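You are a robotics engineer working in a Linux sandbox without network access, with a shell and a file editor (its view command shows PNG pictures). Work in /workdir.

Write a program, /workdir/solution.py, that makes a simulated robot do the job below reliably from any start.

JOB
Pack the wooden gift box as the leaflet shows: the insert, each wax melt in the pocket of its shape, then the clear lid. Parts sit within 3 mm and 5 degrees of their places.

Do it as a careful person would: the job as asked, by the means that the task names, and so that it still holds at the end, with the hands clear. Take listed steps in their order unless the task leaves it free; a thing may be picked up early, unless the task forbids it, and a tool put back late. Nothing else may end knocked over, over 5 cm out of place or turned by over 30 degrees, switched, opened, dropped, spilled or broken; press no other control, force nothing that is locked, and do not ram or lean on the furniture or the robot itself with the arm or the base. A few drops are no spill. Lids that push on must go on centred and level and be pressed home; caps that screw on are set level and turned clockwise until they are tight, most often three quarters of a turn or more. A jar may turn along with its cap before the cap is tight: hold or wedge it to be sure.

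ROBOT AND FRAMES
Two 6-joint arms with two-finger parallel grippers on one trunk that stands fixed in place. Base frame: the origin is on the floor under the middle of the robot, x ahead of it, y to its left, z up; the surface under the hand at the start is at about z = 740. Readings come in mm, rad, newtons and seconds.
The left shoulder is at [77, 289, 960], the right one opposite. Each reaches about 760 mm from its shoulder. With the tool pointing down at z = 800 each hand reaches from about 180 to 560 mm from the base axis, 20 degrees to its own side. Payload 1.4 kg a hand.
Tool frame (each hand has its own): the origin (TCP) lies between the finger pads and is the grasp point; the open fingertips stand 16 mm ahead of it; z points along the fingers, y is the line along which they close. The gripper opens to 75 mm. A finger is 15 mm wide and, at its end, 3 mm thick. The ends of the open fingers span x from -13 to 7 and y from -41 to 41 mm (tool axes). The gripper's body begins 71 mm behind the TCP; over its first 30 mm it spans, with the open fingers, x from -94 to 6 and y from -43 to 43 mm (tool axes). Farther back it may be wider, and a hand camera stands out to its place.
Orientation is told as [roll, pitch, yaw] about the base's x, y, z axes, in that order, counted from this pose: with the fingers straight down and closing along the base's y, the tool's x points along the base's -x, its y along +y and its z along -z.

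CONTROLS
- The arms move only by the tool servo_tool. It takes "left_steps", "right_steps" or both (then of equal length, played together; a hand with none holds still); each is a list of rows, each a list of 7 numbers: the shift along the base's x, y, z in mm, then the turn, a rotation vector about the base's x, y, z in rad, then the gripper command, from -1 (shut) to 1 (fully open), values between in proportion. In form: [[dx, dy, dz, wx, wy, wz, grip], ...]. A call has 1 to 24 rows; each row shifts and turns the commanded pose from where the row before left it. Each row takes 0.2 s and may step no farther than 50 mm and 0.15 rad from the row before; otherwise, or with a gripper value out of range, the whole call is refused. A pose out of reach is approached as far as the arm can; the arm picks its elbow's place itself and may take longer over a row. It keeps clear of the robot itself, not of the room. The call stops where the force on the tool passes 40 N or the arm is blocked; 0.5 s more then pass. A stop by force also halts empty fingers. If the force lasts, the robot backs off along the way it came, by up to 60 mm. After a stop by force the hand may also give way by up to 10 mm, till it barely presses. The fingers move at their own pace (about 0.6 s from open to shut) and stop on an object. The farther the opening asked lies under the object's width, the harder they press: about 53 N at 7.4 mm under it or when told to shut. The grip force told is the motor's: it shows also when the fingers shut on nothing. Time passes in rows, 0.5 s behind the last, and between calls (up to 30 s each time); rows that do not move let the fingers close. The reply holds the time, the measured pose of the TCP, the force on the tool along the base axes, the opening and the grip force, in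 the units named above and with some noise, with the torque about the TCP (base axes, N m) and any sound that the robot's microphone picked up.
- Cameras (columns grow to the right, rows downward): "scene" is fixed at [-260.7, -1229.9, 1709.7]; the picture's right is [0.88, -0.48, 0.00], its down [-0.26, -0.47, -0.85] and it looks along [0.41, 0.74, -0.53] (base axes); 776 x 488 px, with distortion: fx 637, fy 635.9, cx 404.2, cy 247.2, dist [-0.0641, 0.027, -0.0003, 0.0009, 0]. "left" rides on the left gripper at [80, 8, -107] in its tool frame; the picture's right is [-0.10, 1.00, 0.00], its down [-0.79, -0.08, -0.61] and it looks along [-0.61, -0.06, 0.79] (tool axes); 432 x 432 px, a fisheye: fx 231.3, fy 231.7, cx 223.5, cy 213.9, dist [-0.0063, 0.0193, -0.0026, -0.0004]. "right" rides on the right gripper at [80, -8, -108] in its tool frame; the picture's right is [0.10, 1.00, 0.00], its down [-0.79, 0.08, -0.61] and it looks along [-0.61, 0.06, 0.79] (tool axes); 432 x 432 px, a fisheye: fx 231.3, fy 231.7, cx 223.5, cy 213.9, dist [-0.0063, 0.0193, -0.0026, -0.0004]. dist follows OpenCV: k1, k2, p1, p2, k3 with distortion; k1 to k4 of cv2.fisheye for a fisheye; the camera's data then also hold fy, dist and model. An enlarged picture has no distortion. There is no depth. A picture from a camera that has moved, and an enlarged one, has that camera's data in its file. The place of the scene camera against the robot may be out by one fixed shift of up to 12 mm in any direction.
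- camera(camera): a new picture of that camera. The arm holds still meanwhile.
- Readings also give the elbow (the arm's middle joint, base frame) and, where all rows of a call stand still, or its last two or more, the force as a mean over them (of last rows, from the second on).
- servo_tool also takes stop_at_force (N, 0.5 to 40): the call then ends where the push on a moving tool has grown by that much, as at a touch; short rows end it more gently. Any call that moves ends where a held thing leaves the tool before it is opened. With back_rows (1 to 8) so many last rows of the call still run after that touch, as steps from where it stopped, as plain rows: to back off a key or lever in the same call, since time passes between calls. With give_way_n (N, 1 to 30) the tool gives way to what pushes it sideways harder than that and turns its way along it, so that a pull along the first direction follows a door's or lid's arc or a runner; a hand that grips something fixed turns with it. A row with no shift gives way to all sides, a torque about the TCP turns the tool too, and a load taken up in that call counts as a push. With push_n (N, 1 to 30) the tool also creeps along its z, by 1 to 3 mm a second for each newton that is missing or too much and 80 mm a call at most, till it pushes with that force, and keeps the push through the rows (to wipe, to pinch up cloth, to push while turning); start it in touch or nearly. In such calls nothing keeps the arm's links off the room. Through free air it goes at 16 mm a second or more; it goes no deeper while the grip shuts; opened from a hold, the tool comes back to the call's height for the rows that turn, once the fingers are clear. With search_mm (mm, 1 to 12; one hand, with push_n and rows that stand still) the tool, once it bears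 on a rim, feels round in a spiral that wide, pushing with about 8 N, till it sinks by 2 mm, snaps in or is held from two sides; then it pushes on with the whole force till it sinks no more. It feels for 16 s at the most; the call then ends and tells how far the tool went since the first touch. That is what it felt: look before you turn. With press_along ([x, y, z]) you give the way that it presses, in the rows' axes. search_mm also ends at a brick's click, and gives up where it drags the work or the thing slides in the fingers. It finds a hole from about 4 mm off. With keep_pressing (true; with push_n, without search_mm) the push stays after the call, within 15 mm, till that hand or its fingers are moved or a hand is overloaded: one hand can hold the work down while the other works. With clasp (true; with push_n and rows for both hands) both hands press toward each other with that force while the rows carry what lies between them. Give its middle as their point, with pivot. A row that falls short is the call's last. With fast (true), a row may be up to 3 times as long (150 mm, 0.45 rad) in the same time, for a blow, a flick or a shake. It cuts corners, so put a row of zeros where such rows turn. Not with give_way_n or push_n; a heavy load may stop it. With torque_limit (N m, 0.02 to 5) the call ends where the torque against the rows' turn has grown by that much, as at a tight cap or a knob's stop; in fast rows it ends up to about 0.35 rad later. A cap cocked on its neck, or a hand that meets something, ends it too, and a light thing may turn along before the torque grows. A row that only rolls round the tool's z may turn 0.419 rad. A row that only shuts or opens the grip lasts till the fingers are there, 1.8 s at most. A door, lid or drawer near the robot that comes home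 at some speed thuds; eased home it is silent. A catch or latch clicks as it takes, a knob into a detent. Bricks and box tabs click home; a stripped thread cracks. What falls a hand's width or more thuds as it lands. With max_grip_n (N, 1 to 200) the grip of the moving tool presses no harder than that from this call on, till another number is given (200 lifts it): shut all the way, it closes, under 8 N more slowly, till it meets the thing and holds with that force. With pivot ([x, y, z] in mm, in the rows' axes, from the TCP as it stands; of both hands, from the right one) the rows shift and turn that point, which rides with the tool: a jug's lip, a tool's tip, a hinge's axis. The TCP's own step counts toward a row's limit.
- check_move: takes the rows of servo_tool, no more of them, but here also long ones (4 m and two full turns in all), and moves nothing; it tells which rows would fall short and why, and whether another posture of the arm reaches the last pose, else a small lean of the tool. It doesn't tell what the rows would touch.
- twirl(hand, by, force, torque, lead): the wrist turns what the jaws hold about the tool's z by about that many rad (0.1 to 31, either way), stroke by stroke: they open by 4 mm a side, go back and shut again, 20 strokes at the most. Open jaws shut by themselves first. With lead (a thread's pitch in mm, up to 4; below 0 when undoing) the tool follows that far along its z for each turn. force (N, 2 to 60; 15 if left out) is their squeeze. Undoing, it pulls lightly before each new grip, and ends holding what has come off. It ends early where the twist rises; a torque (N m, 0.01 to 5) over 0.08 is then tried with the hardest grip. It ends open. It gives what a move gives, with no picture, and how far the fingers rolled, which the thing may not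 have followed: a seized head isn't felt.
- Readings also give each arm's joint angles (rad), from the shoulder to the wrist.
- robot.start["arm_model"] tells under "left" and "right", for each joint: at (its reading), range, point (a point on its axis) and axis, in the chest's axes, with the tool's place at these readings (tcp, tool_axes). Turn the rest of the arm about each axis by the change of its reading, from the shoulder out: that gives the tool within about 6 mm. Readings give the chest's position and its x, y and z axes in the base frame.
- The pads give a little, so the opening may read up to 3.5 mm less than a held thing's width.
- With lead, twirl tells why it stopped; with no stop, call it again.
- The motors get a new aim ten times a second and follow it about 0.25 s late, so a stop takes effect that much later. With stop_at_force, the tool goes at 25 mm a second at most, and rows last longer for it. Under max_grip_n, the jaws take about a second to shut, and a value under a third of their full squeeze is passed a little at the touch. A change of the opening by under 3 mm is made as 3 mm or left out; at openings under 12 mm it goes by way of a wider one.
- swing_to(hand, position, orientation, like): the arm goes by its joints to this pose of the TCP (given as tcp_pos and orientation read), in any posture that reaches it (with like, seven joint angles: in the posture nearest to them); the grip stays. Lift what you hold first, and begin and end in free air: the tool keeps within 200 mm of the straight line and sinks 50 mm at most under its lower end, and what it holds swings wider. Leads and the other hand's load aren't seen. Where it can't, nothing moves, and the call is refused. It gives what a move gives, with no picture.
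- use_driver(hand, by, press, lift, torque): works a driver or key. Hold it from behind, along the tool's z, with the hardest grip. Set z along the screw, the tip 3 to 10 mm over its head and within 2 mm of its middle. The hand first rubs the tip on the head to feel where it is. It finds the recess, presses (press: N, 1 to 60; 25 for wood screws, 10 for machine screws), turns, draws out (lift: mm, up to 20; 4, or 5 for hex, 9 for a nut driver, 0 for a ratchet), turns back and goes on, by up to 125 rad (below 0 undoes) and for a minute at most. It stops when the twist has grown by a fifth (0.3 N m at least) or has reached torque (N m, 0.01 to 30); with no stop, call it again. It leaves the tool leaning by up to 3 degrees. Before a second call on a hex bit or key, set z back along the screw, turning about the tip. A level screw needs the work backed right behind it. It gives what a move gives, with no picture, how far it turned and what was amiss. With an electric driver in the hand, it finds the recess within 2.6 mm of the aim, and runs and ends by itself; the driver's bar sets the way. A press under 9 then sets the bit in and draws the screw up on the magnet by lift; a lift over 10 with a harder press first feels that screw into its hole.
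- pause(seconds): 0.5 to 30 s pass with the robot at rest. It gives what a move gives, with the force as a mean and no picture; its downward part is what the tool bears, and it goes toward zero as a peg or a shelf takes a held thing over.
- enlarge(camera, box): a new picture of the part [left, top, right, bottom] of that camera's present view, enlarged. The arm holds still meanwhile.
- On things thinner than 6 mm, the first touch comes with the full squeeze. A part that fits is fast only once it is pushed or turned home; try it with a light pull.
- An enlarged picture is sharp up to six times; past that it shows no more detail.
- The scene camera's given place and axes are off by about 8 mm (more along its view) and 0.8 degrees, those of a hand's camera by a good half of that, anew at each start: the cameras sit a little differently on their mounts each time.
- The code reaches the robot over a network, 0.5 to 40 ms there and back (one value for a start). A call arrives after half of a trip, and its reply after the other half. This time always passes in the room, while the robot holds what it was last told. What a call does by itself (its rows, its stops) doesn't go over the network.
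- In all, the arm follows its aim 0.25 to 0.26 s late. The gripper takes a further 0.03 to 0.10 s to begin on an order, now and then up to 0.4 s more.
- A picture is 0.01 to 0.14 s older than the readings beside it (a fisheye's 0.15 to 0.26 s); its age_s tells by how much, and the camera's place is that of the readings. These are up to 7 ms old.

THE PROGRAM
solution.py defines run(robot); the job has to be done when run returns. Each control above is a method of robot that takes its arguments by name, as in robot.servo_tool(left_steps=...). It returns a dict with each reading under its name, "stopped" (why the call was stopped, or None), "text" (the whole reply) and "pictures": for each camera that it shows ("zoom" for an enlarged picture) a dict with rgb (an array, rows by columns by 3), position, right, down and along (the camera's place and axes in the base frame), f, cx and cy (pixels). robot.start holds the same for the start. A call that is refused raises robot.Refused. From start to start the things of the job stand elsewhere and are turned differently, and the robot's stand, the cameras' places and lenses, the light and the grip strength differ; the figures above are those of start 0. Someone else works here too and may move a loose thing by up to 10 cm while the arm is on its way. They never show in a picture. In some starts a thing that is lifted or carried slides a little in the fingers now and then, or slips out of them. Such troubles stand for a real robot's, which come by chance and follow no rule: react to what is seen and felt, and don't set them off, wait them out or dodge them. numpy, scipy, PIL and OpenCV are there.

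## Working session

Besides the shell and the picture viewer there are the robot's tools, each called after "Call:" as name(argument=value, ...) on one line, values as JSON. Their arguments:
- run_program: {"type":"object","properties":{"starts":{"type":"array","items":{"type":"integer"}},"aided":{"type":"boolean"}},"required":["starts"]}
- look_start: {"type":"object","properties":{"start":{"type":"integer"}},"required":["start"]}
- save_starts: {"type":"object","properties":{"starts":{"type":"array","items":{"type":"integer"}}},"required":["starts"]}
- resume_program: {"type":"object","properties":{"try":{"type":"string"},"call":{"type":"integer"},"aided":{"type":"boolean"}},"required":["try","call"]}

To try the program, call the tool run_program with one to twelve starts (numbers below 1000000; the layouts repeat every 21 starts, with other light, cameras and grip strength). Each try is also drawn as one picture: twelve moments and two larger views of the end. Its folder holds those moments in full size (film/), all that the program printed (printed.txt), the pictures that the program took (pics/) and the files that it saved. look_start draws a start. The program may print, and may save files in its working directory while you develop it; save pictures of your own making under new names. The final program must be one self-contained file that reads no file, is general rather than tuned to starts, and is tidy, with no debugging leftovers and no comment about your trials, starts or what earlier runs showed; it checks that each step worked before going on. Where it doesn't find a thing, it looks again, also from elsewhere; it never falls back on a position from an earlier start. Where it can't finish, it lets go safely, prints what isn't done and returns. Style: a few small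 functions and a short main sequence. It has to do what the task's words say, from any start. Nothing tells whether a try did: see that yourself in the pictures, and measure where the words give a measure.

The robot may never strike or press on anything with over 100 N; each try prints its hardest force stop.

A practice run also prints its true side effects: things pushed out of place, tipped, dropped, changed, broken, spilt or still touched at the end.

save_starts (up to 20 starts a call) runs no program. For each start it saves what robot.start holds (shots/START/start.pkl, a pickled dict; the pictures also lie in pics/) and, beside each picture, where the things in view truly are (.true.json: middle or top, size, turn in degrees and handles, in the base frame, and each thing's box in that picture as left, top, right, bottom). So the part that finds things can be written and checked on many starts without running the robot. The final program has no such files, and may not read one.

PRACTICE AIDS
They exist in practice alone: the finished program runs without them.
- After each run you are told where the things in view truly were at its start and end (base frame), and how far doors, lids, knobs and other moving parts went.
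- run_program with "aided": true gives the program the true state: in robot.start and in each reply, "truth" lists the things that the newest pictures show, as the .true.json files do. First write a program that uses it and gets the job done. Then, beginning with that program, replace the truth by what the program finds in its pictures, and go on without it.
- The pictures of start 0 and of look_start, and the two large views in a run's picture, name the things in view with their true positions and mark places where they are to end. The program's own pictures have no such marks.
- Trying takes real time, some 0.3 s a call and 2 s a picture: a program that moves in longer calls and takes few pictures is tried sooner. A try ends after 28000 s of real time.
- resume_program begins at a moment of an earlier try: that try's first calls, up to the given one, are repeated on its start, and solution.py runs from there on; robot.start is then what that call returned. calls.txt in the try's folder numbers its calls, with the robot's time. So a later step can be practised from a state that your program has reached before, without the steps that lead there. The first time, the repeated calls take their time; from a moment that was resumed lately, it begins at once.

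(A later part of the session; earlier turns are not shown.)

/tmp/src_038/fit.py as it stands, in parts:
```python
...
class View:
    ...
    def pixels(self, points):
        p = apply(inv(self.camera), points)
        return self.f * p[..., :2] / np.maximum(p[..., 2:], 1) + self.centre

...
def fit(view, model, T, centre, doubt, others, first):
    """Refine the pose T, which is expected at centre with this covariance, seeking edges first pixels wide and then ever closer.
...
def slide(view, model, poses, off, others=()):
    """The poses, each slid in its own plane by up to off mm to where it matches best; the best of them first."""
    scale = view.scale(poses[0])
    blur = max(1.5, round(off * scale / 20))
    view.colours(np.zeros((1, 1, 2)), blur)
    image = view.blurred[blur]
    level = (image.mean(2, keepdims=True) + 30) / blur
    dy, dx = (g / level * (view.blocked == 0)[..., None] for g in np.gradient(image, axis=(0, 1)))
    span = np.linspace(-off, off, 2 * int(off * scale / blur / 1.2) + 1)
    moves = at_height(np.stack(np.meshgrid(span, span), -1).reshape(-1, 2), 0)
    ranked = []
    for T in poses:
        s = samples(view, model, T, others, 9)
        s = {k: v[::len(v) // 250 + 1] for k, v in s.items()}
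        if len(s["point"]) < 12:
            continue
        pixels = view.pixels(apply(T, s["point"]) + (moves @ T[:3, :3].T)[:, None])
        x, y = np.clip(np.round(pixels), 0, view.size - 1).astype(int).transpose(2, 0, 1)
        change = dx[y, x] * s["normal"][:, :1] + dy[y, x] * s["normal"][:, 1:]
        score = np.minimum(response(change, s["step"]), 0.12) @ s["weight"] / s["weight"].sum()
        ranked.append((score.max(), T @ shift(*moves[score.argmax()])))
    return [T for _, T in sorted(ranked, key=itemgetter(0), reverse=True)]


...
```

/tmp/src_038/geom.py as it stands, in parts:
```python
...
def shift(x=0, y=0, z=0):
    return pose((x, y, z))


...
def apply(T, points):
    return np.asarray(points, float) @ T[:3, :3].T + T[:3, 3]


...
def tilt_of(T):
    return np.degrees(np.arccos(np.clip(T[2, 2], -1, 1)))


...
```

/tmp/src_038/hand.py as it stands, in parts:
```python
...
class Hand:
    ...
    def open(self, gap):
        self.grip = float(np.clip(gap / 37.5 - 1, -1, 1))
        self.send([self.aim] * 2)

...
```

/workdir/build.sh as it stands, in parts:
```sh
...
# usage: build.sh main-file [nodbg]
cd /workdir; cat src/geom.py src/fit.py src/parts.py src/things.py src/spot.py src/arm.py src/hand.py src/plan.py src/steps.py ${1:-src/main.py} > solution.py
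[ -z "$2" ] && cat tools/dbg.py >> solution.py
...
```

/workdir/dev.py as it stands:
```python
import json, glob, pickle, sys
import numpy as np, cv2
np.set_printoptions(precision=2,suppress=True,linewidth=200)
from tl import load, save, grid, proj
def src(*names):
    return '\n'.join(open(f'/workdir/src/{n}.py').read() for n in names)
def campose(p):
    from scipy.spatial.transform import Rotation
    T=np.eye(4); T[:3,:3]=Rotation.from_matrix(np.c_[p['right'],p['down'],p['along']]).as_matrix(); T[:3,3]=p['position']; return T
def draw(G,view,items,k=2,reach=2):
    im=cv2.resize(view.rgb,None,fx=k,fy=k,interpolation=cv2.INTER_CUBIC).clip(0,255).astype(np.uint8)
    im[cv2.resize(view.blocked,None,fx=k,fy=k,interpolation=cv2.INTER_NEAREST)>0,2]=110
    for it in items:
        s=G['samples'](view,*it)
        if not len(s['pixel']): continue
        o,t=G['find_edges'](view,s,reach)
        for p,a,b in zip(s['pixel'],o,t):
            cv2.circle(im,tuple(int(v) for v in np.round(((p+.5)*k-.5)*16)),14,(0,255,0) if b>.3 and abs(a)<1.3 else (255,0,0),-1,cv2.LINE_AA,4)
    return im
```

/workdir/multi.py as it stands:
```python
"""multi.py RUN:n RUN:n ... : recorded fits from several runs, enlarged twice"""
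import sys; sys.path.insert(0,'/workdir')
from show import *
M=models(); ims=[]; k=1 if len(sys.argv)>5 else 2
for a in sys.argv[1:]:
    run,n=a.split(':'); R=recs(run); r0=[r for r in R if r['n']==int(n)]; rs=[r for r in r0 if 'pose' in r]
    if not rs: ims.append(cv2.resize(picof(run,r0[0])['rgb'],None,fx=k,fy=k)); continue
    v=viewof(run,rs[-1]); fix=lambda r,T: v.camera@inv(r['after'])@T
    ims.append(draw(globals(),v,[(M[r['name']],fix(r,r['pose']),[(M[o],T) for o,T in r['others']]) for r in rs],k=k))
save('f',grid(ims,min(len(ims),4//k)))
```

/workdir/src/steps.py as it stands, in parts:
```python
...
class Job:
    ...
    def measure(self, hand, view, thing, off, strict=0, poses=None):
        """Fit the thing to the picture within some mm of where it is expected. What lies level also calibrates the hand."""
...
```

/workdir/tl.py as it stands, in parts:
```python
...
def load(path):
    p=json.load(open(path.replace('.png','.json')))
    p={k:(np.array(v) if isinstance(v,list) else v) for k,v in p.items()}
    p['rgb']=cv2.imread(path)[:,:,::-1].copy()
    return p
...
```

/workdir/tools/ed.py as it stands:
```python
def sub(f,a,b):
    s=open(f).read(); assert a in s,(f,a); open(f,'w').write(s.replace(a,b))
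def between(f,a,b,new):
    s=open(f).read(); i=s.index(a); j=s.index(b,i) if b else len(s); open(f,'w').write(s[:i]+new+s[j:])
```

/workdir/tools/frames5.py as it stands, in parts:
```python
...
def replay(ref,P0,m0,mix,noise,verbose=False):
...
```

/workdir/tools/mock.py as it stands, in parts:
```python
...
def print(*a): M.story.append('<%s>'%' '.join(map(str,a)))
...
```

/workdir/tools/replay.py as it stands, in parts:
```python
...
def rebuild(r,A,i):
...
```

```bash
cd /workdir && cat src/steps.py
```

```text
# ---------------------------------------------------------------- the steps

PARK = {side: shift(290, 390 * sign, 940) @ spin(z=-15 * sign) @ DOWN for side, sign in SIDE.items()}
LOOKOUTS = [(arm, shift(x, y * sign, 930) @ spin(y=-lean) @ DOWN)
            for spots in ([(460, 170, 10), (330, 170, 0)], [(520, 140, 24), (480, 300, 10), (330, 300, 0), (400, 30, 5)])
            for arm, sign in enumerate(SIDE.values()) for x, y, lean in spots]
HOOKS = {  # where the fingertips draw the box, and their gap, till this part is in: behind the rim, in its pocket, behind the rib
    "insert": ((0, -44, FLOOR + 3), 54), "square": ((0, -31, FLOOR + POCKET + 1.5), 16), "lid": ((0, 22, RIM + 3), 54),
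}


class Job:
    def __init__(self, robot):
        self.robot, self.hands = robot, [Hand(robot, side) for side in SIDE]
        self.box, self.insert, self.melts, self.lid = make_things()
        self.things = [self.box, self.insert, self.lid, *self.melts]
        self.ground, self.drawn, self.inspected = None, 0, False

    def others(self, *parts):
        return [thing for thing in self.things if thing not in parts and not thing.lost and not getattr(thing.holder, "lost", False)]

    def held_by(self, holder):
        return [thing for thing in self.things if thing.holder is holder]

    def guide(self, part):
        """The thing by which the part's place is seen."""
        return self.box if part is self.insert else self.insert

    def unpacked(self):
        riders = self.held_by(self.insert)
        return [part for part in (self.insert, *self.melts, self.lid) if (self.box if part is self.insert else part) not in riders]

    # ---- moving

    def travel(self, hand, goal):
        """Go to the goal, high enough to pass over everything, and higher beside the job's own stretch of the table."""
        load = self.held_by(hand)
        points = np.concatenate([*hand_points(hand.gap), *(apply(thing.local, thing.rim()) for thing in load)])
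        _, middle, width = self.ground or (0, 0, 0)
        room = 38 if any(thing.large for thing in load) else 20
        for top in min(hand.pose[2, 3], goal[2, 3]) + np.arange(0, 151, 10):
            A, B = (shift(z=max(0, top - T[2, 3])) @ T for T in (hand.pose, goal))
            path = placed(np.array([hand.tool(links) for links in hand.way(A, B, 15, False)]), points)
            lowest = TABLE + np.where(np.abs(path[..., 1] - middle) > width + 30, 105, 34)
            if (path[..., 2] > lowest).all() and clearances(path, self.others(*load)).min() > room:
                break
        if top > hand.pose[2, 3] + 2:
            hand.move(A, 12)
        hand.move(B, 22, straight=False)
        if top > goal[2, 3] + 2:
            hand.move(goal, 12)
        hand.distrust(0.08)

    def park(self, hand):
        if np.linalg.norm((hand.pose - PARK[hand.side])[:3, 3]) > 30:
            hand.rise(max(0, 860 - hand.pose[2, 3]), 15)
            self.travel(hand, PARK[hand.side])

    def bring(self, hand, goal):
        """Take the other hand out of the way, and go to the goal."""
        self.park(self.hands[hand is self.hands[0]])
        self.travel(hand, goal)

    # ---- seeing

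    def guesses(self, hand, view, thing, off, yaws):
        """Poses to try for the thing: its own, turned by these angles, and at other heights."""
        if thing.loose:
            poses = [shift(z=z) @ thing.pose for z in ((0, -7, 7) if off > 6 else (0,))]
        else:
            expected = levelled(thing.pose, self.floor(thing))
            steps = round(np.sqrt(hand.sway(expected)[1][2, 2]) / 3.5 - 0.4)
            poses = [along_sight(view.camera[:3, 3], expected, expected[2, 3] + 7 * k) for k in sorted(range(-steps, steps + 1), key=abs)]
        return [T @ spin(z=yaw) for T in poses for yaw in yaws]

    def measure(self, hand, view, thing, off, strict=0, poses=None):
        """Fit the thing to the picture within some mm of where it is expected. What lies level also calibrates the hand."""
        model, floor, eye = thing.model, self.floor(thing), view.camera[:3, 3]
        for rider in self.held_by(thing):
            model = model.joined(rider.model, rider.local, shown=off > 10)
        others = [(other.model, other.pose) for other in self.others(thing, *self.held_by(thing))]
        poses = poses or self.guesses(hand, view, thing, off, np.array([0, -1, 1, -2, 2]) * off * (0.12 if thing.large else 0.5))

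        def prior(T):
            if thing.loose:
                return (T, spread([6, 6, 8], [5, 5, 5])) if off > 4 else (thing.pose, spread([1.5] * 3, [1] * 3))
            centre, doubt = along_sight(eye, levelled(T, T[2, 3]), floor), spread([0, 0, 10], [20, 20, 0])
            doubt[np.ix_(LEVEL, LEVEL)] = hand.sway(centre)[1]
            return centre, doubt

        found, T, left = locate(view, model, poses, off, others, prior, 0.65 * (off > 4 and not thing.large))
        if found - strict < (0.64 if thing is self.box else 0.53 if thing is self.insert and self.lid.holder else 0.6):
            return False
        if not thing.loose:
            T = hand.calibrate(T, left, floor)
            view.camera = hand.pose @ hand.mount
        thing.pose, thing.lost = T, False
        return True

    def floor(self, thing):
        """The height on which the thing stands."""
        return TABLE + (FLOOR if thing is self.insert and self.box.holder else 0)

    def check(self, hand, thing, off):
        """Look at the thing, and again more widely; it counts as lost if it isn't there."""
        for reach in (off, 2 * off, 32):
            if self.measure(hand, hand.look(thing.corners(), reach / 110), thing, reach):
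                return
            hand.distrust(0.3)
        thing.lost = thing.holder is not hand
        raise Stopped(f"the {thing.name} isn't where it was")

    def over_insert(self, thing):
        """Whether this is a melt that lies in or on the filled box."""
        return self.box.holder and not thing.large and self.insert.distances(thing.pose[:3, 3] * [1, 1, 0])[0] < 0

    def identify(self, hand, thing):
        """Whether a close look shows the whole thing somewhere about its present pose, and not its picture on the leaflet."""
        if self.over_insert(thing):
            self.measure(hand, hand.wide(), self.insert, 14)
        view = hand.look(thing.corners(), 0.09 if thing.loose else 0.06)
        yaws = (0, 180, -5, 5, 175, 185) if thing.large else range(0, 360 // len(thing.turns), 12)
        poses = fallen_poses(view, thing) if thing.loose else self.guesses(hand, view, thing, 16, yaws)
        seen = self.measure(hand, view, thing, 9 if thing.loose and not thing.large else 16, 0.08, poses)
        x, _, z = thing.corners().mean(0)
        on_table = (14 if self.over_insert(thing) else -5) < z - TABLE < 70 and (not self.ground or x < self.ground[0] + 115)
        return seen and on_table and view.shows(view.pixels(apply(thing.pose, thing.rim()))).mean() > 0.8

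    def survey(self, hand):
        """Look for the lost things from where the hand is."""
        view = hand.wide()
        for thing in (thing for thing in self.things if thing.lost):
            last = thing.pose
            for thing.pose in likely_poses(view, thing):
                if self.identify(hand, thing):
                    break
            else:
                thing.pose, thing.lost = last, True
            view.camera = hand.pose @ hand.mount

    def search(self):
        """Go from one lookout to the next till nothing is lost, first to where a thing was last seen."""
        last_seen = [overlook(self.hands, thing.pose[:3, 3]) for thing in self.things if thing.lost and self.ground]
        for hand, lookout in last_seen + [(self.hands[arm], lookout) for arm, lookout in LOOKOUTS]:
            if any(thing.lost for thing in self.things) and not any(thing.large for thing in self.held_by(hand)):
                self.bring(hand, lookout)
                self.survey(hand)
        for part in self.unpacked():
            part.loose ^= part.lost
        if not self.box.holder and yaw_of(self.box.pose) > 0:
            self.box.pose = self.box.pose @ spin(z=180)
        if not self.ground and not self.box.lost:
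            x, y = self.box.pose[:2, 3]
            self.ground = x, y, max(np.abs(thing.corners()[:, 1] - y).max() for thing in self.others(*self.melts))

    def sight(self, hand, part, off):
        """Measure the part and what it goes into in one picture; gives the part's misfit."""
        guide = self.guide(part)
        view = hand.wide() if part.large else hand.look(apply(part.pose, at_height(rectangle(50, 50), 0)))
        if not self.measure(hand, view, part, 4, strict=0.08):
            self.check(hand, part, 7)
        if not self.measure(hand, view, guide, off):
            self.check(hand, guide, max(off, 8))
        return part.misfit()

    def inspect(self):
        """Look at the filled box from above: measure how it lies round the insert, and see that every melt sits, or else the lid."""
        hand, lookout = overlook(self.hands, self.insert.pose[:3, 3])
        self.bring(hand, lookout)
        self.check(hand, self.insert, 24)
        self.check(hand, self.insert, 4)
        for thing in [self.lid] if self.lid.holder else self.held_by(self.insert):
            nominal, view = thing.local, hand.look(thing.corners())
            seen = self.measure(hand, view, thing, 3, strict=-0.1)
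            if thing is self.box:
                thing.local = levelled(along_sight(apply(inv(self.insert.pose), view.camera[:3, 3]), thing.local, -FLOOR), -FLOOR)
            elif seen and thing.sits(4.5):
                thing.local = nominal
            else:
                thing.pass_to(None)
                thing.lost = not seen
        self.inspected = self.unpacked() == [self.lid]

    # ---- handling

    def pick(self, hand, part, grip, width):
        hand.open(opening(width))
        self.bring(hand, shift(z=45) @ part.pose @ grip)
        planned = part.pose
        self.check(hand, part, 14)
        if apart(planned, part.pose):
            raise Stopped(f"the {part.name} has moved")
        hand.settle(shift(z=18) @ part.pose @ grip, 2)
        for _ in range(4):
            self.check(hand, part, 5)
            if np.linalg.norm((part.pose @ grip - hand.pose)[:3, 3]) < 1.8:
                break
            hand.settle(part.pose @ grip, 1)
        if np.linalg.norm((part.pose @ grip - hand.pose)[:3, 3]) > 5:
            raise Stopped(f"the fingers don't get round the {part.name}")
        self.lift(hand, part, width)

    def lift(self, hand, part, width):
        hand.shut(part.squeeze)
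        if abs(hand.gap - width) > min(6, 0.6 * width):
            raise Stopped(f"the fingers missed the {part.name}")
        part.pass_to(hand)
        part.loose = True
        hand.rise(22)
        self.check(hand, part, 5)

    def put_down(self, hand, part, spot):
        self.bring(hand, shift(z=35) @ spot @ inv(part.local))
        self.measure(hand, hand.look(part.corners()), part, 8)
        hand.settle(spot @ inv(part.local), 1.5, 2)
        part.pass_to(None)
        part.loose, part.tried = False, 0 * part.tried
        hand.open(hand.gap + 12)
        hand.rise(30)
        self.check(hand, part, 8)

    def put_aside(self, part):
        """Take the part, unless it is held, to a free spot. A melt that stood on its side is tipped there, so that it falls flat."""
        standing, others = part.on_side(), self.others(part)
        spots, detours = free_poses(part, others, self.ground)
        if not part.holder:
            grips = side_grips(part) if standing else part.grips
            cost = grip_costs(self.hands, grips, [part.pose, *spots[detours.argsort()[:60]]], others)
            later = [width / 4 for _, width in grips] if standing else cost[1:].min(0, initial=1000)
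            arm, k = cheapest(cost[0] + later, f"the {part.name}")
            self.pick(self.hands[arm], part, *grips[k])
        hand = part.holder
        tipped = tipping_grips(part) if standing else []
        grips = [(grip, hand.gap) for grip in tipped or [inv(part.local)]]
        spot, k = cheapest(grip_costs([hand], grips, spots, others)[:, 0] + detours[:, None], "a free spot")
        if not tipped:
            return self.put_down(hand, part, spots[spot])
        self.bring(hand, shift(z=35) @ spots[spot] @ tipped[k])
        hand.settle(spots[spot] @ tipped[k], 2, 2)
        part.pass_to(None)
        part.lost = True
        hand.open(hand.gap + 14)
        hand.move(hand.pose @ shift(z=-40), 8)

    def crowds(self, other, part):
        """Whether the other thing lies so close to a melt that has fallen on the table that the fingers don't get round this."""
        if other.lost or part.large or part.holder or not part.loose or part.corners()[:, 2].min() > TABLE + 12:
            return False
        awkward = tilt_of(part.pose) > 15 or grip_costs(self.hands, part.grips, [part.pose], self.others(part)).min() > 20
        return awkward and clearances(part.corners(), [other]).min() < 12

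    def put_in(self, hand, part, goal):
        """Line the part up just over its place and lower it by the shoulder alone, till it enters."""
        self.bring(hand, goal @ shift(z=part.depth + (40 if part.large else 26)) @ inv(part.local))
        self.sight(hand, part, 20)
        if apart(goal, part.goal()):
            raise Stopped(f"the place of the {part.name} has moved")
        hand.settle(part.goal() @ shift(z=part.depth + 13) @ inv(part.local), 2, 3)
        self.sight(hand, part, 5)
        for bias in (0, 0, 1.3, -1.3, 0, 2.5, -2.5):
            self.line_up(hand, part, bias)
            hand.swoop(0, part.misfit()[2] + 1)
            aside, _, high = self.sight(hand, part, 4)
            if high < part.depth - (2.5 if aside > 1.6 else 0):
                return self.leave(hand, part)
            hand.swoop(0, -8)
            self.sight(hand, part, 4)
        self.guide(part).lost = True
        raise Stopped(f"the {part.name} doesn't go in")

    def line_up(self, hand, part, bias):
        """Correct by the joints' readings and check by eye, till the part hovers right. The bias shifts it along the line of sight."""
        for attempt in range(8):
            mouth = shift(*bias * unit((part.pose - hand.pose @ hand.mount)[:3, 3] * [1, 1, 0])) @ part.goal() @ shift(z=part.depth - 2)
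            within = (1.3 if part.large else 0.8) + 0.1 * attempt
            for nudges in range(8):
                change, off = hand.correction(mouth, part)
                if off < within:
                    break
                hand.swoop(change, -10 if part.large else -7.5, learn=True)
            if not nudges:
                break
            self.sight(hand, part, 4)

    def leave(self, hand, part):
        """Let go of the part in its place, and take it out again unless it sinks home."""
        width = hand.gap
        part.pass_to(None)
        part.pose = part.goal()
        hand.open(width + 12)
        self.sight(hand, part, 4)
        if not part.sits(3.5):
            self.lift(hand, part, width)
            raise Stopped(f"the {part.name} didn't sink home")
        rider = self.box if part is self.insert else part
        rider.local = inv(part.place) if part is self.insert else inv(self.insert.pose) @ part.goal()
        rider.holder, rider.loose = self.insert, True
        self.insert.model, self.insert.loose = insert_model(boxed=True), False
        hand.rise(30)

    def recover(self, hand):
        """After a step that went wrong: bring the hand up, and give up as lost what has left the fingers."""
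        if hand.grip == -1 and (not self.held_by(hand) or hand.is_empty()):
            for part in self.held_by(hand):
                part.pass_to(None)
                part.lost = True
            hand.open(hand.gap + 12)
        if hand.pose[2, 3] < TABLE + 110:
            hand.rise(35)
        hand.stay()

    def advance(self, part):
        """Take the part, and bring it to its place or to a spot where it can be taken better."""
        self.search()
        if part.lost or self.guide(part).lost:
            raise Stopped(f"the {part.name} or its place can't be found")
        for other in self.unpacked()[1:]:
            if other.holder or part.failures < 4 and self.crowds(other, part):
                self.put_aside(other)
                part.lost = True
                return
        if part.on_side():
            return self.put_aside(part)
        if not part.holder:
            self.draw_near()
            if part is self.lid and not self.inspected:
                return self.inspect()
            hand, grip, _, _ = plan(self.hands, part, self.others(part), self.ground)
            self.pick(hand, part, *grip)
            part.failures = 0
        hand, _, target, final = plan(self.hands, part, self.others(part), self.ground)
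        (self.put_in if final else self.put_down)(hand, part, target)

    def attempt(self, step, *arguments):
        """Whether the step ran through without a mishap."""
        try:
            step(*arguments)
            return True
        except (Stopped, self.robot.Refused) as trouble:
            print(trouble)
        self.inspected = False
        for hand in self.hands:
            with suppress(Stopped, self.robot.Refused):
                self.recover(hand)
        return False

    # ---- bringing the box within reach

    def shove(self, tip, gap, leans, by):
        """Slide the box away from the robot, or toward it, with both fingertips at this point of its frame."""
        tray = self.box.holder or self.box
        grips = [(inv(tray.pose) @ self.box.pose @ finger_pose(tip, 90, lean), gap) for lean in leans]
        cost = grip_costs(self.hands, grips, [tray.pose, tray.pose @ shift(y=by)], self.strays()).sum(0)
        if cost.min() > 500:
            return print("the hands don't get at the box")
        arm, k = cheapest(cost, "the box")
        hand, grip, planned = self.hands[arm], grips[k][0], tray.pose
        hand.open(gap)
        self.bring(hand, shift(z=45) @ planned @ grip)
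        self.check(hand, tray, 14)
        before = tray.pose
        if apart(planned, before):
            raise Stopped("the box has moved")
        hand.settle(before @ grip, 1.5)
        hand.move(before @ shift(y=by + 14 * np.sign(by)) @ grip, 5)
        tray.pose = before @ shift(y=by)
        hand.move(tray.pose @ grip, 5)
        hand.rise(45)
        self.check(hand, tray, 14)
        self.drawn -= (inv(before) @ tray.pose)[1, 3]

    def strays(self):
        """What lies round the box, or loose on it."""
        return [thing for thing in self.others(self.box, self.box.holder) if not thing.holder]

    def draw_near(self):
        """Draw the box nearer if the arms reach the next places badly and the table in front of it is free."""
        def effort(nearer):
            box = shift(-nearer) @ self.box.pose
            return max(end_costs(self.hands, part, part.grips, box if part.large else box @ self.insert.place).min()
                       / (0.7 if part is self.lid else 1.6) for part in self.unpacked()[:-1] or [self.lid])

        if effort(0) < 1.6 or not self.box.holder and self.insert.loose:
            return
        nearer = 0
        while nearer < 170 and effort(nearer) > 1:
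            if clearances(apply(shift(-nearer - 10) @ self.box.pose, self.box.rim()), self.strays()).min() < 8:
                break
            nearer += 10
        if nearer > 10:
            hook = next(HOOKS[part.name] for part in self.unpacked() if part.name in HOOKS)
            self.shove(*hook, range(15, 51, 3), -nearer)

    def finish(self):
        """See that the lid sits, and push the box back to where it stood."""
        if not self.unpacked():
            self.search()
            self.inspect()
        if self.drawn > 25 and not self.unpacked():
            self.shove((0, -89, 4), 60, [46], self.drawn)

    def pack(self):
        """Work at the first part that isn't packed, till none is left or one has had its share of tries."""
        while self.unpacked() and self.unpacked()[0].rounds < 14:
            part = self.unpacked()[0]
            part.rounds += 1
            if not self.attempt(self.advance, part):
                part.failures += 1
                part.lost |= part.failures % 3 == 0 and not part.holder

    def let_go(self, hand):
        """Put down what the hand still holds, and take it clear."""
        for part in self.held_by(hand):
            self.put_aside(part)
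        self.park(hand)
```

```bash
cd /workdir && python3 multi.py 038_start68:442 038_start68:449 038_start68:451 && grep -n "" runs/038_start68/log.txt | tail -60 | cut -c1-170
```

```text
860:  #1004 hexagon FAIL 0.62(9) f1329 [556. 116. 740.] yaw 0.0 tilt 0.0 true [629.0, 161.0] z740.0 yaw -2.0 tilt 90
861:SURVEY #1004 lost ['hexagon'] left [  0.    0.5  -4.5  -7.  -24.8   9.4]
862:  travel l [1.6 0.3 0.4] stretch 387
863:  #1007 hexagon FAIL 0.56(9) f1403 [536. -52. 740.] yaw 0.0 tilt 0.0 true [629.0, 161.0] z740.0 yaw -2.0 tilt 90
864:  #1008 hexagon FAIL 0.50(9) f1416 [624. 160. 740.] yaw 0.0 tilt 0.0 true [629.0, 161.0] z740.0 yaw -2.0 tilt 90
865:  #1009 hexagon FAIL 0.36(4) f1448 [556. 116. 740.] yaw 0.0 tilt 0.0 true [629.0, 161.0] z740.0 yaw -2.0 tilt 90
866:SURVEY #1009 lost ['hexagon'] left [  0.    0.5  -4.5  -7.  -24.8   9.4]
867:  travel l [-2.6  0.7  2.3] stretch 345
868:  travel r [ 0.8 -1.9  7. ] stretch 456
869:  #1016 hexagon FAIL 0.17(4) f1278 [552.  60. 740.] yaw 0.0 tilt 0.0 true [629.0, 161.0] z740.0 yaw -2.0 tilt 90
870:  #1017 hexagon FAIL 0.26(4) f1357 [552. -64. 740.] yaw 0.0 tilt 0.0 true [629.0, 161.0] z740.0 yaw -2.0 tilt 90
871:  #1018 hexagon FAIL 0.46(9) f1364 [616. 136. 740.] yaw 0.0 tilt 0.0 true [629.0, 161.0] z740.0 yaw -2.0 tilt 90
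872:SURVEY #1018 lost ['hexagon'] right [  0.   10.5  -1.7 -16.5  -7.7   3.8]
873:  travel r [ 1.9 -0.3  4.7] stretch 382
874:  #1021 hexagon FAIL 0.25(4) f1409 [548.  60. 740.] yaw 0.0 tilt 0.0 true [629.0, 161.0] z740.0 yaw -2.0 tilt 90
875:  #1022 hexagon ok 0.69(9) f1432 [665.3 203.  715.8] yaw 97.6 tilt 29.1 true [629.0, 161.0] z740.0 yaw -2.0 tilt 90
876:SURVEY #1022 lost ['hexagon'] right [  0.   10.5  -1.7 -16.5  -7.7   3.8]
877:  travel r [ 2.  -0.1  4.3] stretch 343
878:  travel l [ 1.3 -1.4 10.5] stretch 466
879:  #1029 hexagon FAIL 0.72(9) f1280 [628. 164. 740.] yaw 0.0 tilt 0.0 true [629.0, 161.0] z740.0 yaw -2.0 tilt 90
880:  #1030 hexagon FAIL 0.16(4) f1028 [548.  72. 740.] yaw 0.0 tilt 0.0 true [629.0, 161.0] z740.0 yaw -2.0 tilt 90
881:  #1031 hexagon FAIL 0.37(4) f959 [544. -48. 740.] yaw 0.0 tilt 0.0 true [629.0, 161.0] z740.0 yaw -2.0 tilt 90
882:SURVEY #1031 lost ['hexagon'] left [  0.    0.5  -4.5  -7.  -24.8   9.4]
883:  travel l [-2.7  1.3  0.9] stretch 458
884:  #1034 hexagon FAIL 0.64(9) f1427 [632. 160. 740.] yaw 0.0 tilt 0.0 true [629.0, 161.0] z740.0 yaw -2.0 tilt 90
885:  #1035 hexagon ok 0.79(9) f1237 [1039.2 -130.5  281.1] yaw 142.4 tilt 76.7 true [629.0, 161.0] z740.0 yaw -2.0 tilt 90
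886:  #1036 hexagon FAIL 0.38(4) f1081 [544. -40. 740.] yaw 0.0 tilt 0.0 true [629.0, 161.0] z740.0 yaw -2.0 tilt 90
887:SURVEY #1036 lost ['hexagon'] left [  0.    0.5  -4.5  -7.  -24.8   9.4]
888:  travel l [ 1.5 -1.3  2.3] stretch 364
889:  #1039 hexagon FAIL 0.18(4) f1364 [536.  24. 740.] yaw 0.0 tilt 0.0 true [629.0, 161.0] z740.0 yaw -2.0 tilt 90
890:  #1040 hexagon FAIL 0.17(4) f1406 [536.  76. 740.] yaw 0.0 tilt 0.0 true [629.0, 161.0] z740.0 yaw -2.0 tilt 90
891:SURVEY #1040 lost ['hexagon'] left [  0.    0.5  -4.5  -7.  -24.8   9.4]
892:  travel l [-1.8 -0.   7.8] stretch 487
893:  #1044 hexagon FAIL 0.45(9) f1427 [620. 156. 740.] yaw 0.0 tilt 0.0 true [629.0, 161.0] z740.0 yaw -2.0 tilt 90
894:  #1045 hexagon FAIL 0.21(4) f1424 [544.  -4. 740.] yaw 0.0 tilt 0.0 true [629.0, 161.0] z740.0 yaw -2.0 tilt 90
895:  #1046 hexagon FAIL 0.20(4) f1429 [544.  28. 740.] yaw 0.0 tilt 0.0 true [629.0, 161.0] z740.0 yaw -2.0 tilt 90
896:SURVEY #1046 lost ['hexagon'] left [  0.    0.5  -4.5  -7.  -24.8   9.4]
897:  travel l [ 0.9 -0.5  2.6] stretch 345
898:  travel r [3.4 1.5 9.8] stretch 462
899:  #1053 hexagon FAIL 0.60(9) f1179 [632. 172. 740.] yaw 0.0 tilt 0.0 true [629.0, 161.0] z740.0 yaw -2.0 tilt 90
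900:  #1054 hexagon ok 0.96(4) f1172 [630.4 154.1 755. ] yaw -0.7 tilt 89.8 true [629.0, 161.0] z740.0 yaw -2.0 tilt 90
901:SURVEY #1054 lost [] right [  0.   10.5  -1.7 -16.5  -7.7   3.8]
902:PUT_ASIDE #1054 t1864 hexagon
903:PICK #1054 t1864 left hexagon  
904:  travel r [-0.3  0.3  5.2] stretch 343
905:  travel l [ 2.1  0.2 13.1] stretch 481
906:  #1061 hexagon FAIL 0.30(4) f786 [630.4 154.1 755. ] yaw -0.7 tilt 89.8 true [629.0, 161.0] z740.0 yaw -2.0 tilt 90
907:  #1062 hexagon FAIL 0.38(4) f533 [630.4 154.1 755. ] yaw -0.7 tilt 89.8 true [629.0, 161.0] z740.0 yaw -2.0 tilt 90
908:  #1063 hexagon FAIL 0.43(9) f488 [630.4 154.1 755. ] yaw -0.7 tilt 89.8 true [629.0, 161.0] z740.0 yaw -2.0 tilt 90
909:PRINT #1063 the hexagon isn't where it was
910:RECOVER #1063 t1882 left
911:RECOVER #1066 t1887 right
912:  travel l [-1.8 -0.8  2.5] stretch 345
913:PRINT #1071 not done: hexagon
914:PRINT #1071 not done: heart
915:PRINT #1071 not done: triangle
916:PRINT #1071 not done: square
917:PRINT #1071 not done: drop
918:PRINT #1071 not done: lid
919:END calls 1071 sim 1897 cpu 552
```

View /workdir/v/f.png

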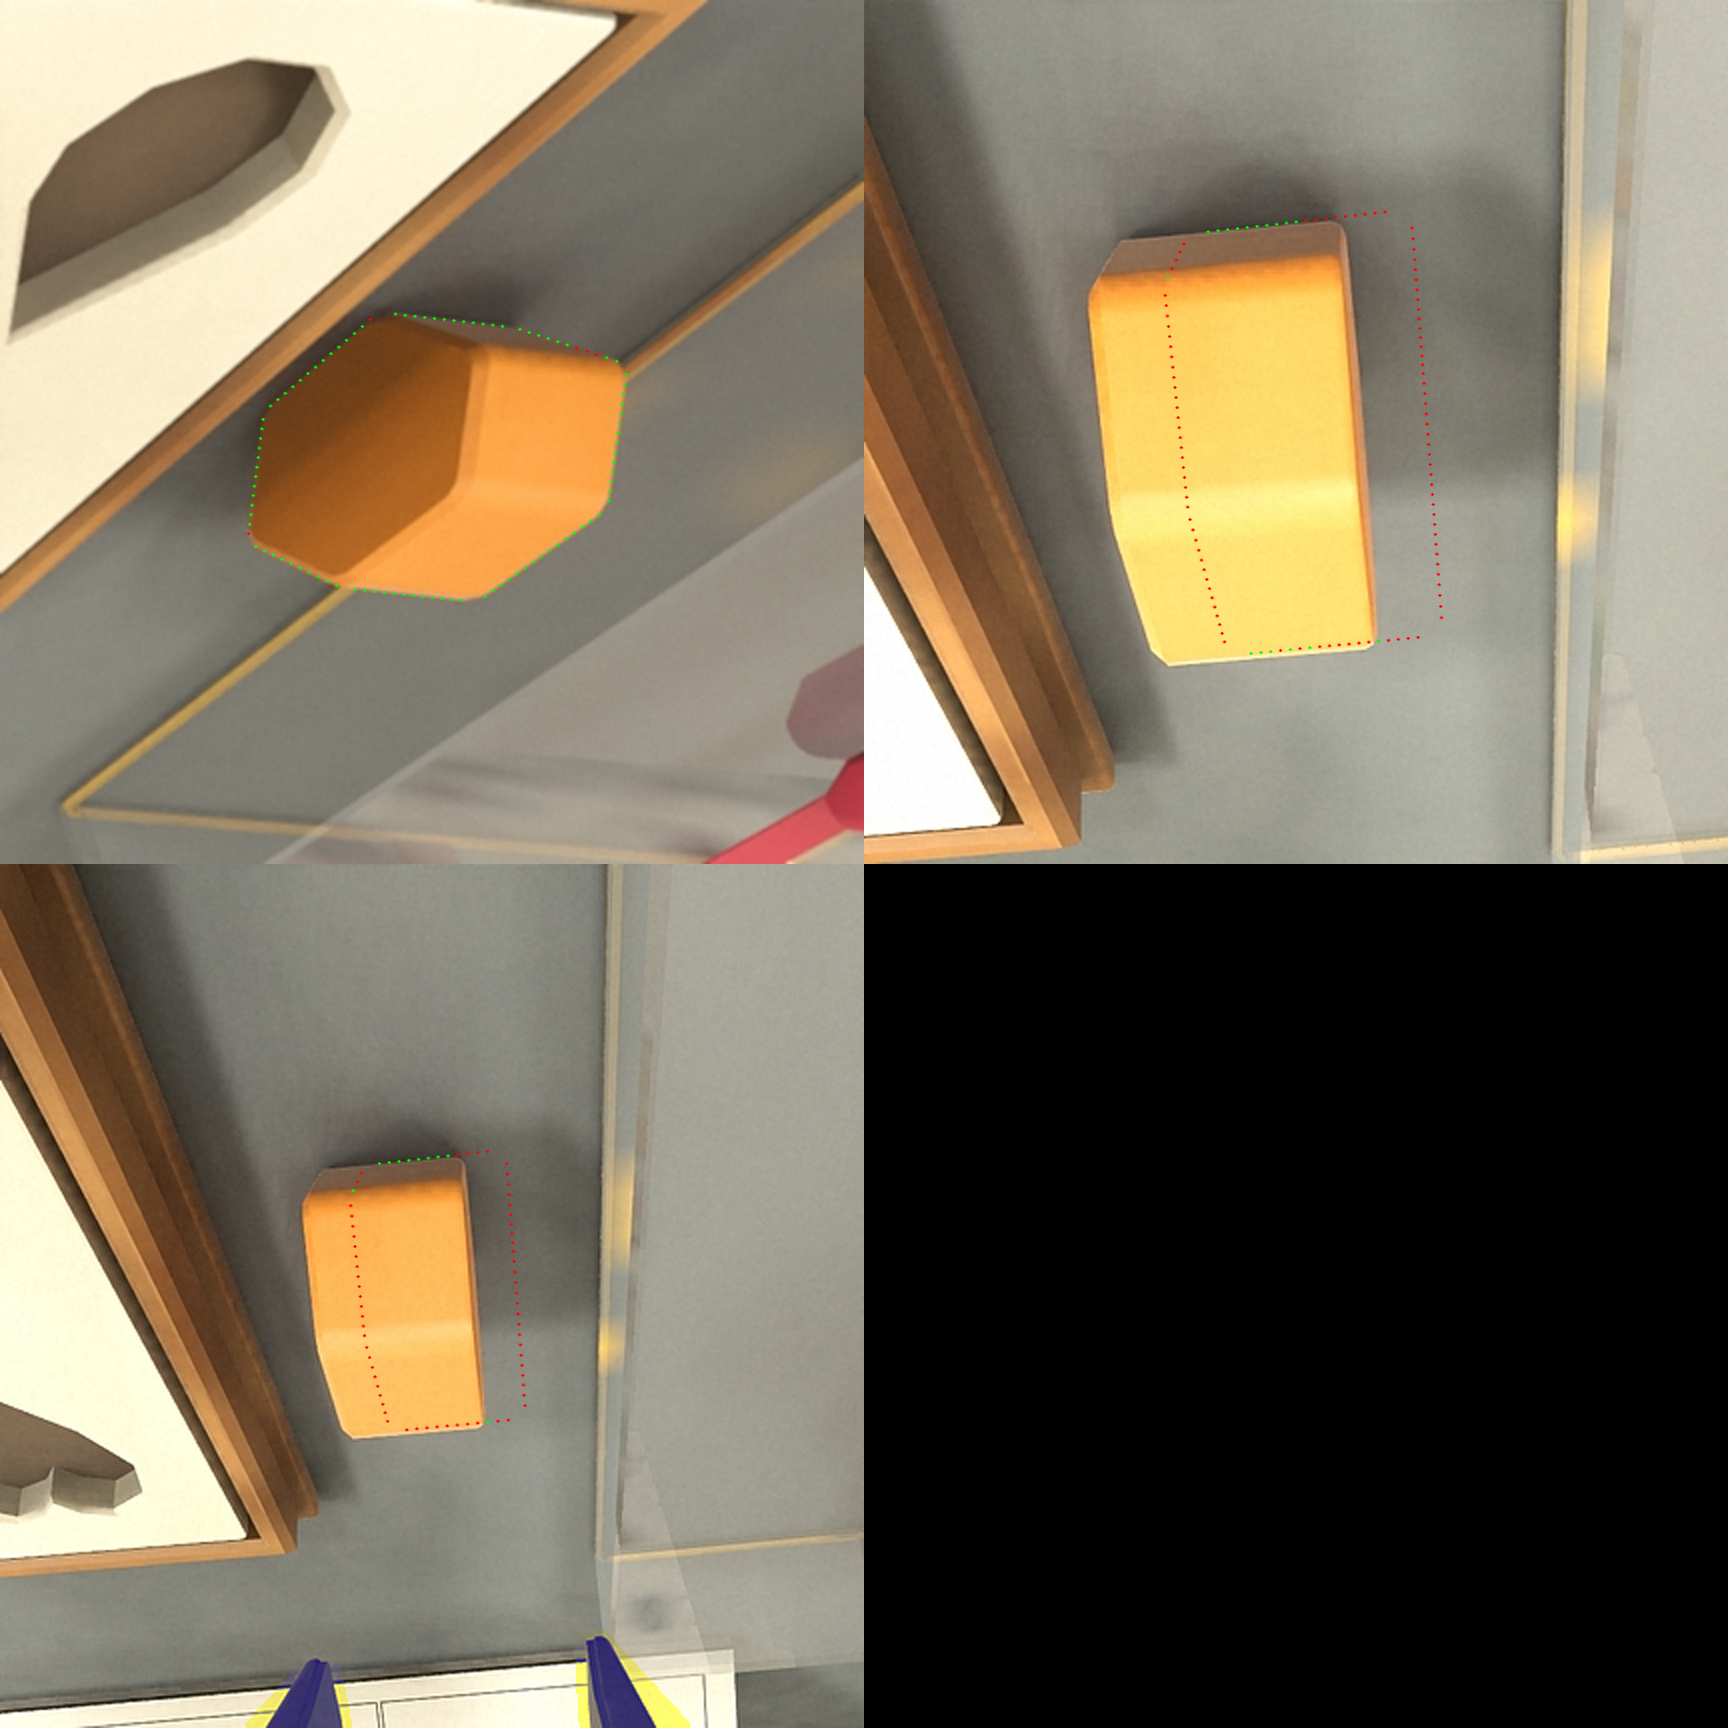

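```bash
cd /workdir && cat tools/replay.py | head -60 && cat tools/dbg.py | head -150
```

```text
"""replay.py LIMIT RUN... : measure again where the recorded share was under LIMIT"""
import sys,glob,pickle,time,types; sys.path.insert(0,'/workdir')
from dev import *
exec(src('geom','fit','parts','things','spot','arm','hand','plan','steps'))
np.set_printoptions(precision=1,suppress=True,linewidth=200)
START=pickle.load(open('/workdir/shots/0/start.pkl','rb'))
def rebuild(r,A,i):
    job=Job(types.SimpleNamespace(start=START)); h=job.hands[r['side']=='right']
    h.motors,h.play,h.offsets,h.doubt,h.mount,h.gap=r['motors'],r['play'],r['offsets'],r['doubt'],r['mount'],r['gap']; h.stand=stand(h.offsets)
    N={t.name:t for t in job.things}; t=N[r['name']]
    for o,T in r['others']: N[o].local,N[o].lost=T,False
    t.local,t.lost=r['prior'],False
    for o,U in r['riders']: N[o].holder,N[o].local=t,U
    if 'box' in dict(r['riders']): t.model=insert_model(True)
    t.loose=r.get('loose',r['held'])
    v=h.view(dict(r['pic'],rgb=cv2.imdecode(np.frombuffer(r['pic']['png'],np.uint8),1)))
    return job,h,v,t
_locate=locate; L={}
def locate(*a): L['r']=_locate(*a); return L['r']
def truth(r):
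    key={'box':'gift box','insert':'insert','lid':'ribboned lid'}.get(r['name'],r['name']+' wax')
    return ([t for t in r['truth'] if key in t['name']] or [None])[0]
if __name__=='__main__':
  for d in sorted(sum([glob.glob(f'/workdir/runs/{a}*') for a in sys.argv[2:]],[])):
    A=pickle.load(open(d+'/rec.pkl','rb'))
    for i,r in enumerate(A):
        if 'found' not in r or r['name'] not in('box','insert') or r['held'] or max(r['found'])>float(sys.argv[1]) or len(r['args'][0])>1: continue
        t0=truth(r)
        if not t0 or np.hypot(*(np.array(t0['centre'][:2])-r['prior'][:2,3]))>35: continue
        job,h,v,t=rebuild(r,A,i); c=time.time(); job.measure(h,v,t,*r['args'][0],**r['args'][1]); f,T,_=L['r']
        print(d.split('/')[-1],r['n'],r['name'],r['args'][0],'%.2f > %.2f'%(max(r['found']),f),T[:2,3]-t0['centre'][:2],'yaw %.1f tilt %.1f'%(wrap(yaw_of(T)-t0['yaw'],180),tilt_of(T)),'sig',np.sqrt(np.diag(h.sway(T)[1]))*[57,57,1],'%.1fs'%(time.time()-c))


# ================================================================ dev harness (not part of the final program)
import pickle, time, traceback
np.set_printoptions(precision=1, suppress=True, linewidth=200)
LOG = open('log.txt', 'w'); REC = []; STATE = dict(n=0, truth=[], t=0)
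def log(*a): LOG.write(' '.join(map(str, a)) + '\n'); LOG.flush()
class Spy:
    def __init__(s, robot): s.r = robot; s.start = robot.start; s.Refused = robot.Refused
    def __getattr__(s, name):
        def call(**k):
            r = getattr(s.r, name)(**k); STATE['n'] += 1; STATE['z'] = STATE.get('z', -1) + (name == 'enlarge')
            if r.get('truth'): STATE['truth'] = r['truth']
            STATE['t'] = r.get('time_s', STATE['t']); STATE['last'] = r
            if r.get('stopped'): log('   !!STOP', r['stopped'])
            for line in str(r.get('text', '')).split('\n'):
                if any(w in line.lower() for w in ('sound', 'thud', 'click', 'hear', 'short', 'keeps clear')): log('   !!', line[:200])
            return r
        return call
def truth_of(name):
    key = {'box': 'gift box', 'insert': 'insert', 'lid': 'ribboned lid'}.get(name, name + ' wax')
    for t in STATE['truth']:
        if key in t['name']: return t
def tstr(name):
    t = truth_of(name)
    return '' if not t else 'true %s z%s yaw %s tilt %s' % (t['centre'][:2], t['foot_top_z'][0], t['yaw'], t['tilt'])
def pstr(T): return '%s yaw %.1f tilt %.1f' % (T[:3, 3], yaw_of(T), tilt_of(T))
_fit = fit
def fit(view, model, T, *a, **k):
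    r = _fit(view, model, T, *a, **k); STATE.setdefault('found', []).append(r[0]); STATE['fit'] = r; return r
def hook(cls, name, before=None, after=None):
    f = getattr(cls, name)
    def g(*a, **k):
        if before: before(*a, **k)
        r = f(*a, **k)
        if after: after(r, *a, **k)
        return r
    setattr(cls, name, g)
def m0(job, hand, view, thing, *a, **k):
    STATE['found'] = []
    REC.append(dict(n=STATE['n'], pic=STATE['pic'], riders=[(o.name, o.local) for o in job.held_by(thing)], name=thing.name, camera=view.camera.copy(), prior=thing.pose.copy(), hand=hand.pose, gap=hand.gap, side=hand.side, args=(a, k),
                    motors=hand.motors.copy(), play=hand.play.copy(), offsets=hand.offsets.copy(), doubt=hand.doubt.copy(), mount=hand.mount, held=thing.holder is hand,
                    others=[(o.name, o.pose) for o in job.others(thing)], truth=STATE['truth']))
def m1(r, job, hand, view, thing, *a, **k):
    REC[-1].update(ok=r, pose=thing.pose.copy(), found=STATE['found'], after=view.camera.copy())
    log('  #%d %s %s %s f%d' % (STATE['n'], thing.name, 'ok' if r else 'FAIL', '%.2f(%d)' % (max(STATE['found']), len(STATE['found'])), view.f), pstr(thing.pose), tstr(thing.name))
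hook(Job, 'measure', m0, m1)
hook(Job, 'sight', None, lambda r, *a, **k: log('  misfit %.1f %.1f %.1f' % r, apply(inv(a[2].goal()), a[2].pose[:3, 3]), np.degrees(rotvec(inv(a[2].goal()) @ a[2].pose))))
for nm in ('pick', 'put_in', 'put_down', 'leave', 'inspect', 'shove', 'recover', 'put_aside'):
    if hasattr(Job, nm): hook(Job, nm, lambda *a, nm=nm, **k: log('%s #%d t%.0f' % (nm.upper(), STATE['n'], STATE['t']), *[getattr(x, 'name', getattr(x, 'side', '')) for x in a[1:]]))
hook(Hand, 'settle', lambda h, *a, **k: STATE.update(n0=STATE['n']), lambda r, h, goal, *a, **k: log('  settle x%d' % (STATE['n'] - STATE['n0']), (h.pose - goal)[:3, 3], '%.1fdeg' % angle(inv(goal) @ h.pose), 'F', np.array(STATE['last'][h.side + '_wrist_force'])))
hook(Hand, 'shut', None, lambda r, h, *a: log('  shut gap', h.gap, STATE['last'][h.side + '_gripper_force']))
hook(Hand, 'find_fingers', None, lambda r, h: log('fingers', h.side, '%.2f' % STATE['fit'][0], (h.mount @ inv(inv(h.reading(h.robot.start)) @ camera_pose(h.lens)))[:3, 3]))
def sw0(h, change, down, **k): STATE['q0'] = h.links.copy()
def sw1(r, h, change, down, **k): log('    swoop', np.round(1000 * (change + np.zeros(6))).astype(int), '%.1f' % down, 'did', np.round(1000 * (h.links - STATE['q0'])).astype(int), 'off %.1f' % STATE.get('off', 0))
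hook(Hand, 'swoop', sw0, sw1)
hook(Hand, 'correction', None, lambda r, *a: STATE.update(off=r[1]))
hook(Job, 'travel', None, lambda r, job, h, goal: log('  travel', h.side[0], (h.pose - goal)[:3, 3], 'stretch %.0f' % h.joints(goal)[1]))
hook(Job, 'shove', lambda job, tip, gap, leans, by: log('  by', by))
_plan = plan
def plan(hands, part, *a, **k):
    r = _plan(hands, part, *a, **k); G = part.pose @ r[1][0]; hd = lambda G: np.degrees(np.arctan2(-G[0, 1], G[1, 1]))
    log(' plan %s width %.0f lean %.0f head %.0f>%.0f' % (r[0].side, r[1][1], np.degrees(np.arccos(-G[2, 2].clip(-1, 1))), hd(G), hd(r[2] @ r[1][0])), '' if r[3] else 'via ' + pstr(r[2])); return r
_print = print
def print(*a): log('PRINT #%d' % STATE['n'], *a); _print(*a)
hook(Job, 'survey', None, lambda r, job, hand: log('SURVEY #%d lost' % STATE['n'], [t.name for t in job.things if t.lost], hand.side, hand.offsets * 1000))
def v1(v, h, p):
    STATE['pic'] = dict(png=cv2.imencode('.png', p['rgb'])[1].tobytes(), f=p['f'], cx=p['cx'], cy=p['cy'])
    REC.append(dict(n=STATE['n'], pic=STATE['pic'], name='zoom', camera=v.camera, gap=h.gap, mount=h.mount, hand=h.pose, truth=STATE['truth']))
hook(Hand, 'view', None, v1)
_run = run
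def run(robot):
    t0 = time.process_time()
    try: _run(Spy(robot))
    except Exception: log(traceback.format_exc()); print(traceback.format_exc()[-600:])
    log('END calls %d sim %.0f cpu %.0f' % (STATE['n'], STATE['t'], time.process_time() - t0))
    pickle.dump(REC, open('rec.pkl', 'wb'))
```

```bash
cd /workdir && PYTHONPATH=tools python3 - <<'E'
from ed import *
f='src/fit.py'
sub(f,'"""The poses, each slid in its own plane by up to off mm','"""The poses, each slid sideways by up to off mm')
sub(f,'view.pixels(apply(T, s["point"]) + (moves @ T[:3, :3].T)[:, None])','view.pixels(apply(T, s["point"]) + moves[:, None])')
sub(f,'ranked.append((score.max(), T @ shift(*moves[score.argmax()])))','ranked.append((score.max(), shift(*moves[score.argmax()]) @ T))')
E
cat > /tmp/r68.py <<'E'
import sys; sys.path.insert(0,'/workdir/tools')
from replay import *
import replay
A=pickle.load(open('/workdir/runs/038_start68/rec.pkl','rb'))
for i,r in enumerate(A):
    if 'found' in r and r['n'] in (449,450,451,1061,1062,1063):
        job,h,v,t=rebuild(r,A,i); t.loose=True
        ok=job.measure(h,v,t,*r['args'][0],**r['args'][1]); f,T,_=replay.L['r']
        print(r['n'],r['args'][0],'%.2f > %.2f'%(max(r['found']),f),T[:3,3],tilt_of(T))
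E
python3 /tmp/r68.py
```

```text
449 (14,) 0.28 > 0.96 [628.9 146.6 755.2] 89.45170396218847
450 (28,) 0.35 > 0.96 [632.2 145.7 754. ] 90.49767965557264
451 (32,) 0.35 > 0.97 [629.5 146.1 754.8] 90.60496336079842
1061 (14,) 0.30 > 0.97 [628.9 148.5 753.5] 88.9949797155413
1062 (28,) 0.38 > 1.00 [628.4 148.6 754. ] 89.14977018813899
1063 (32,) 0.43 > 1.00 [628.5 148.5 753.8] 89.0601340461665
```

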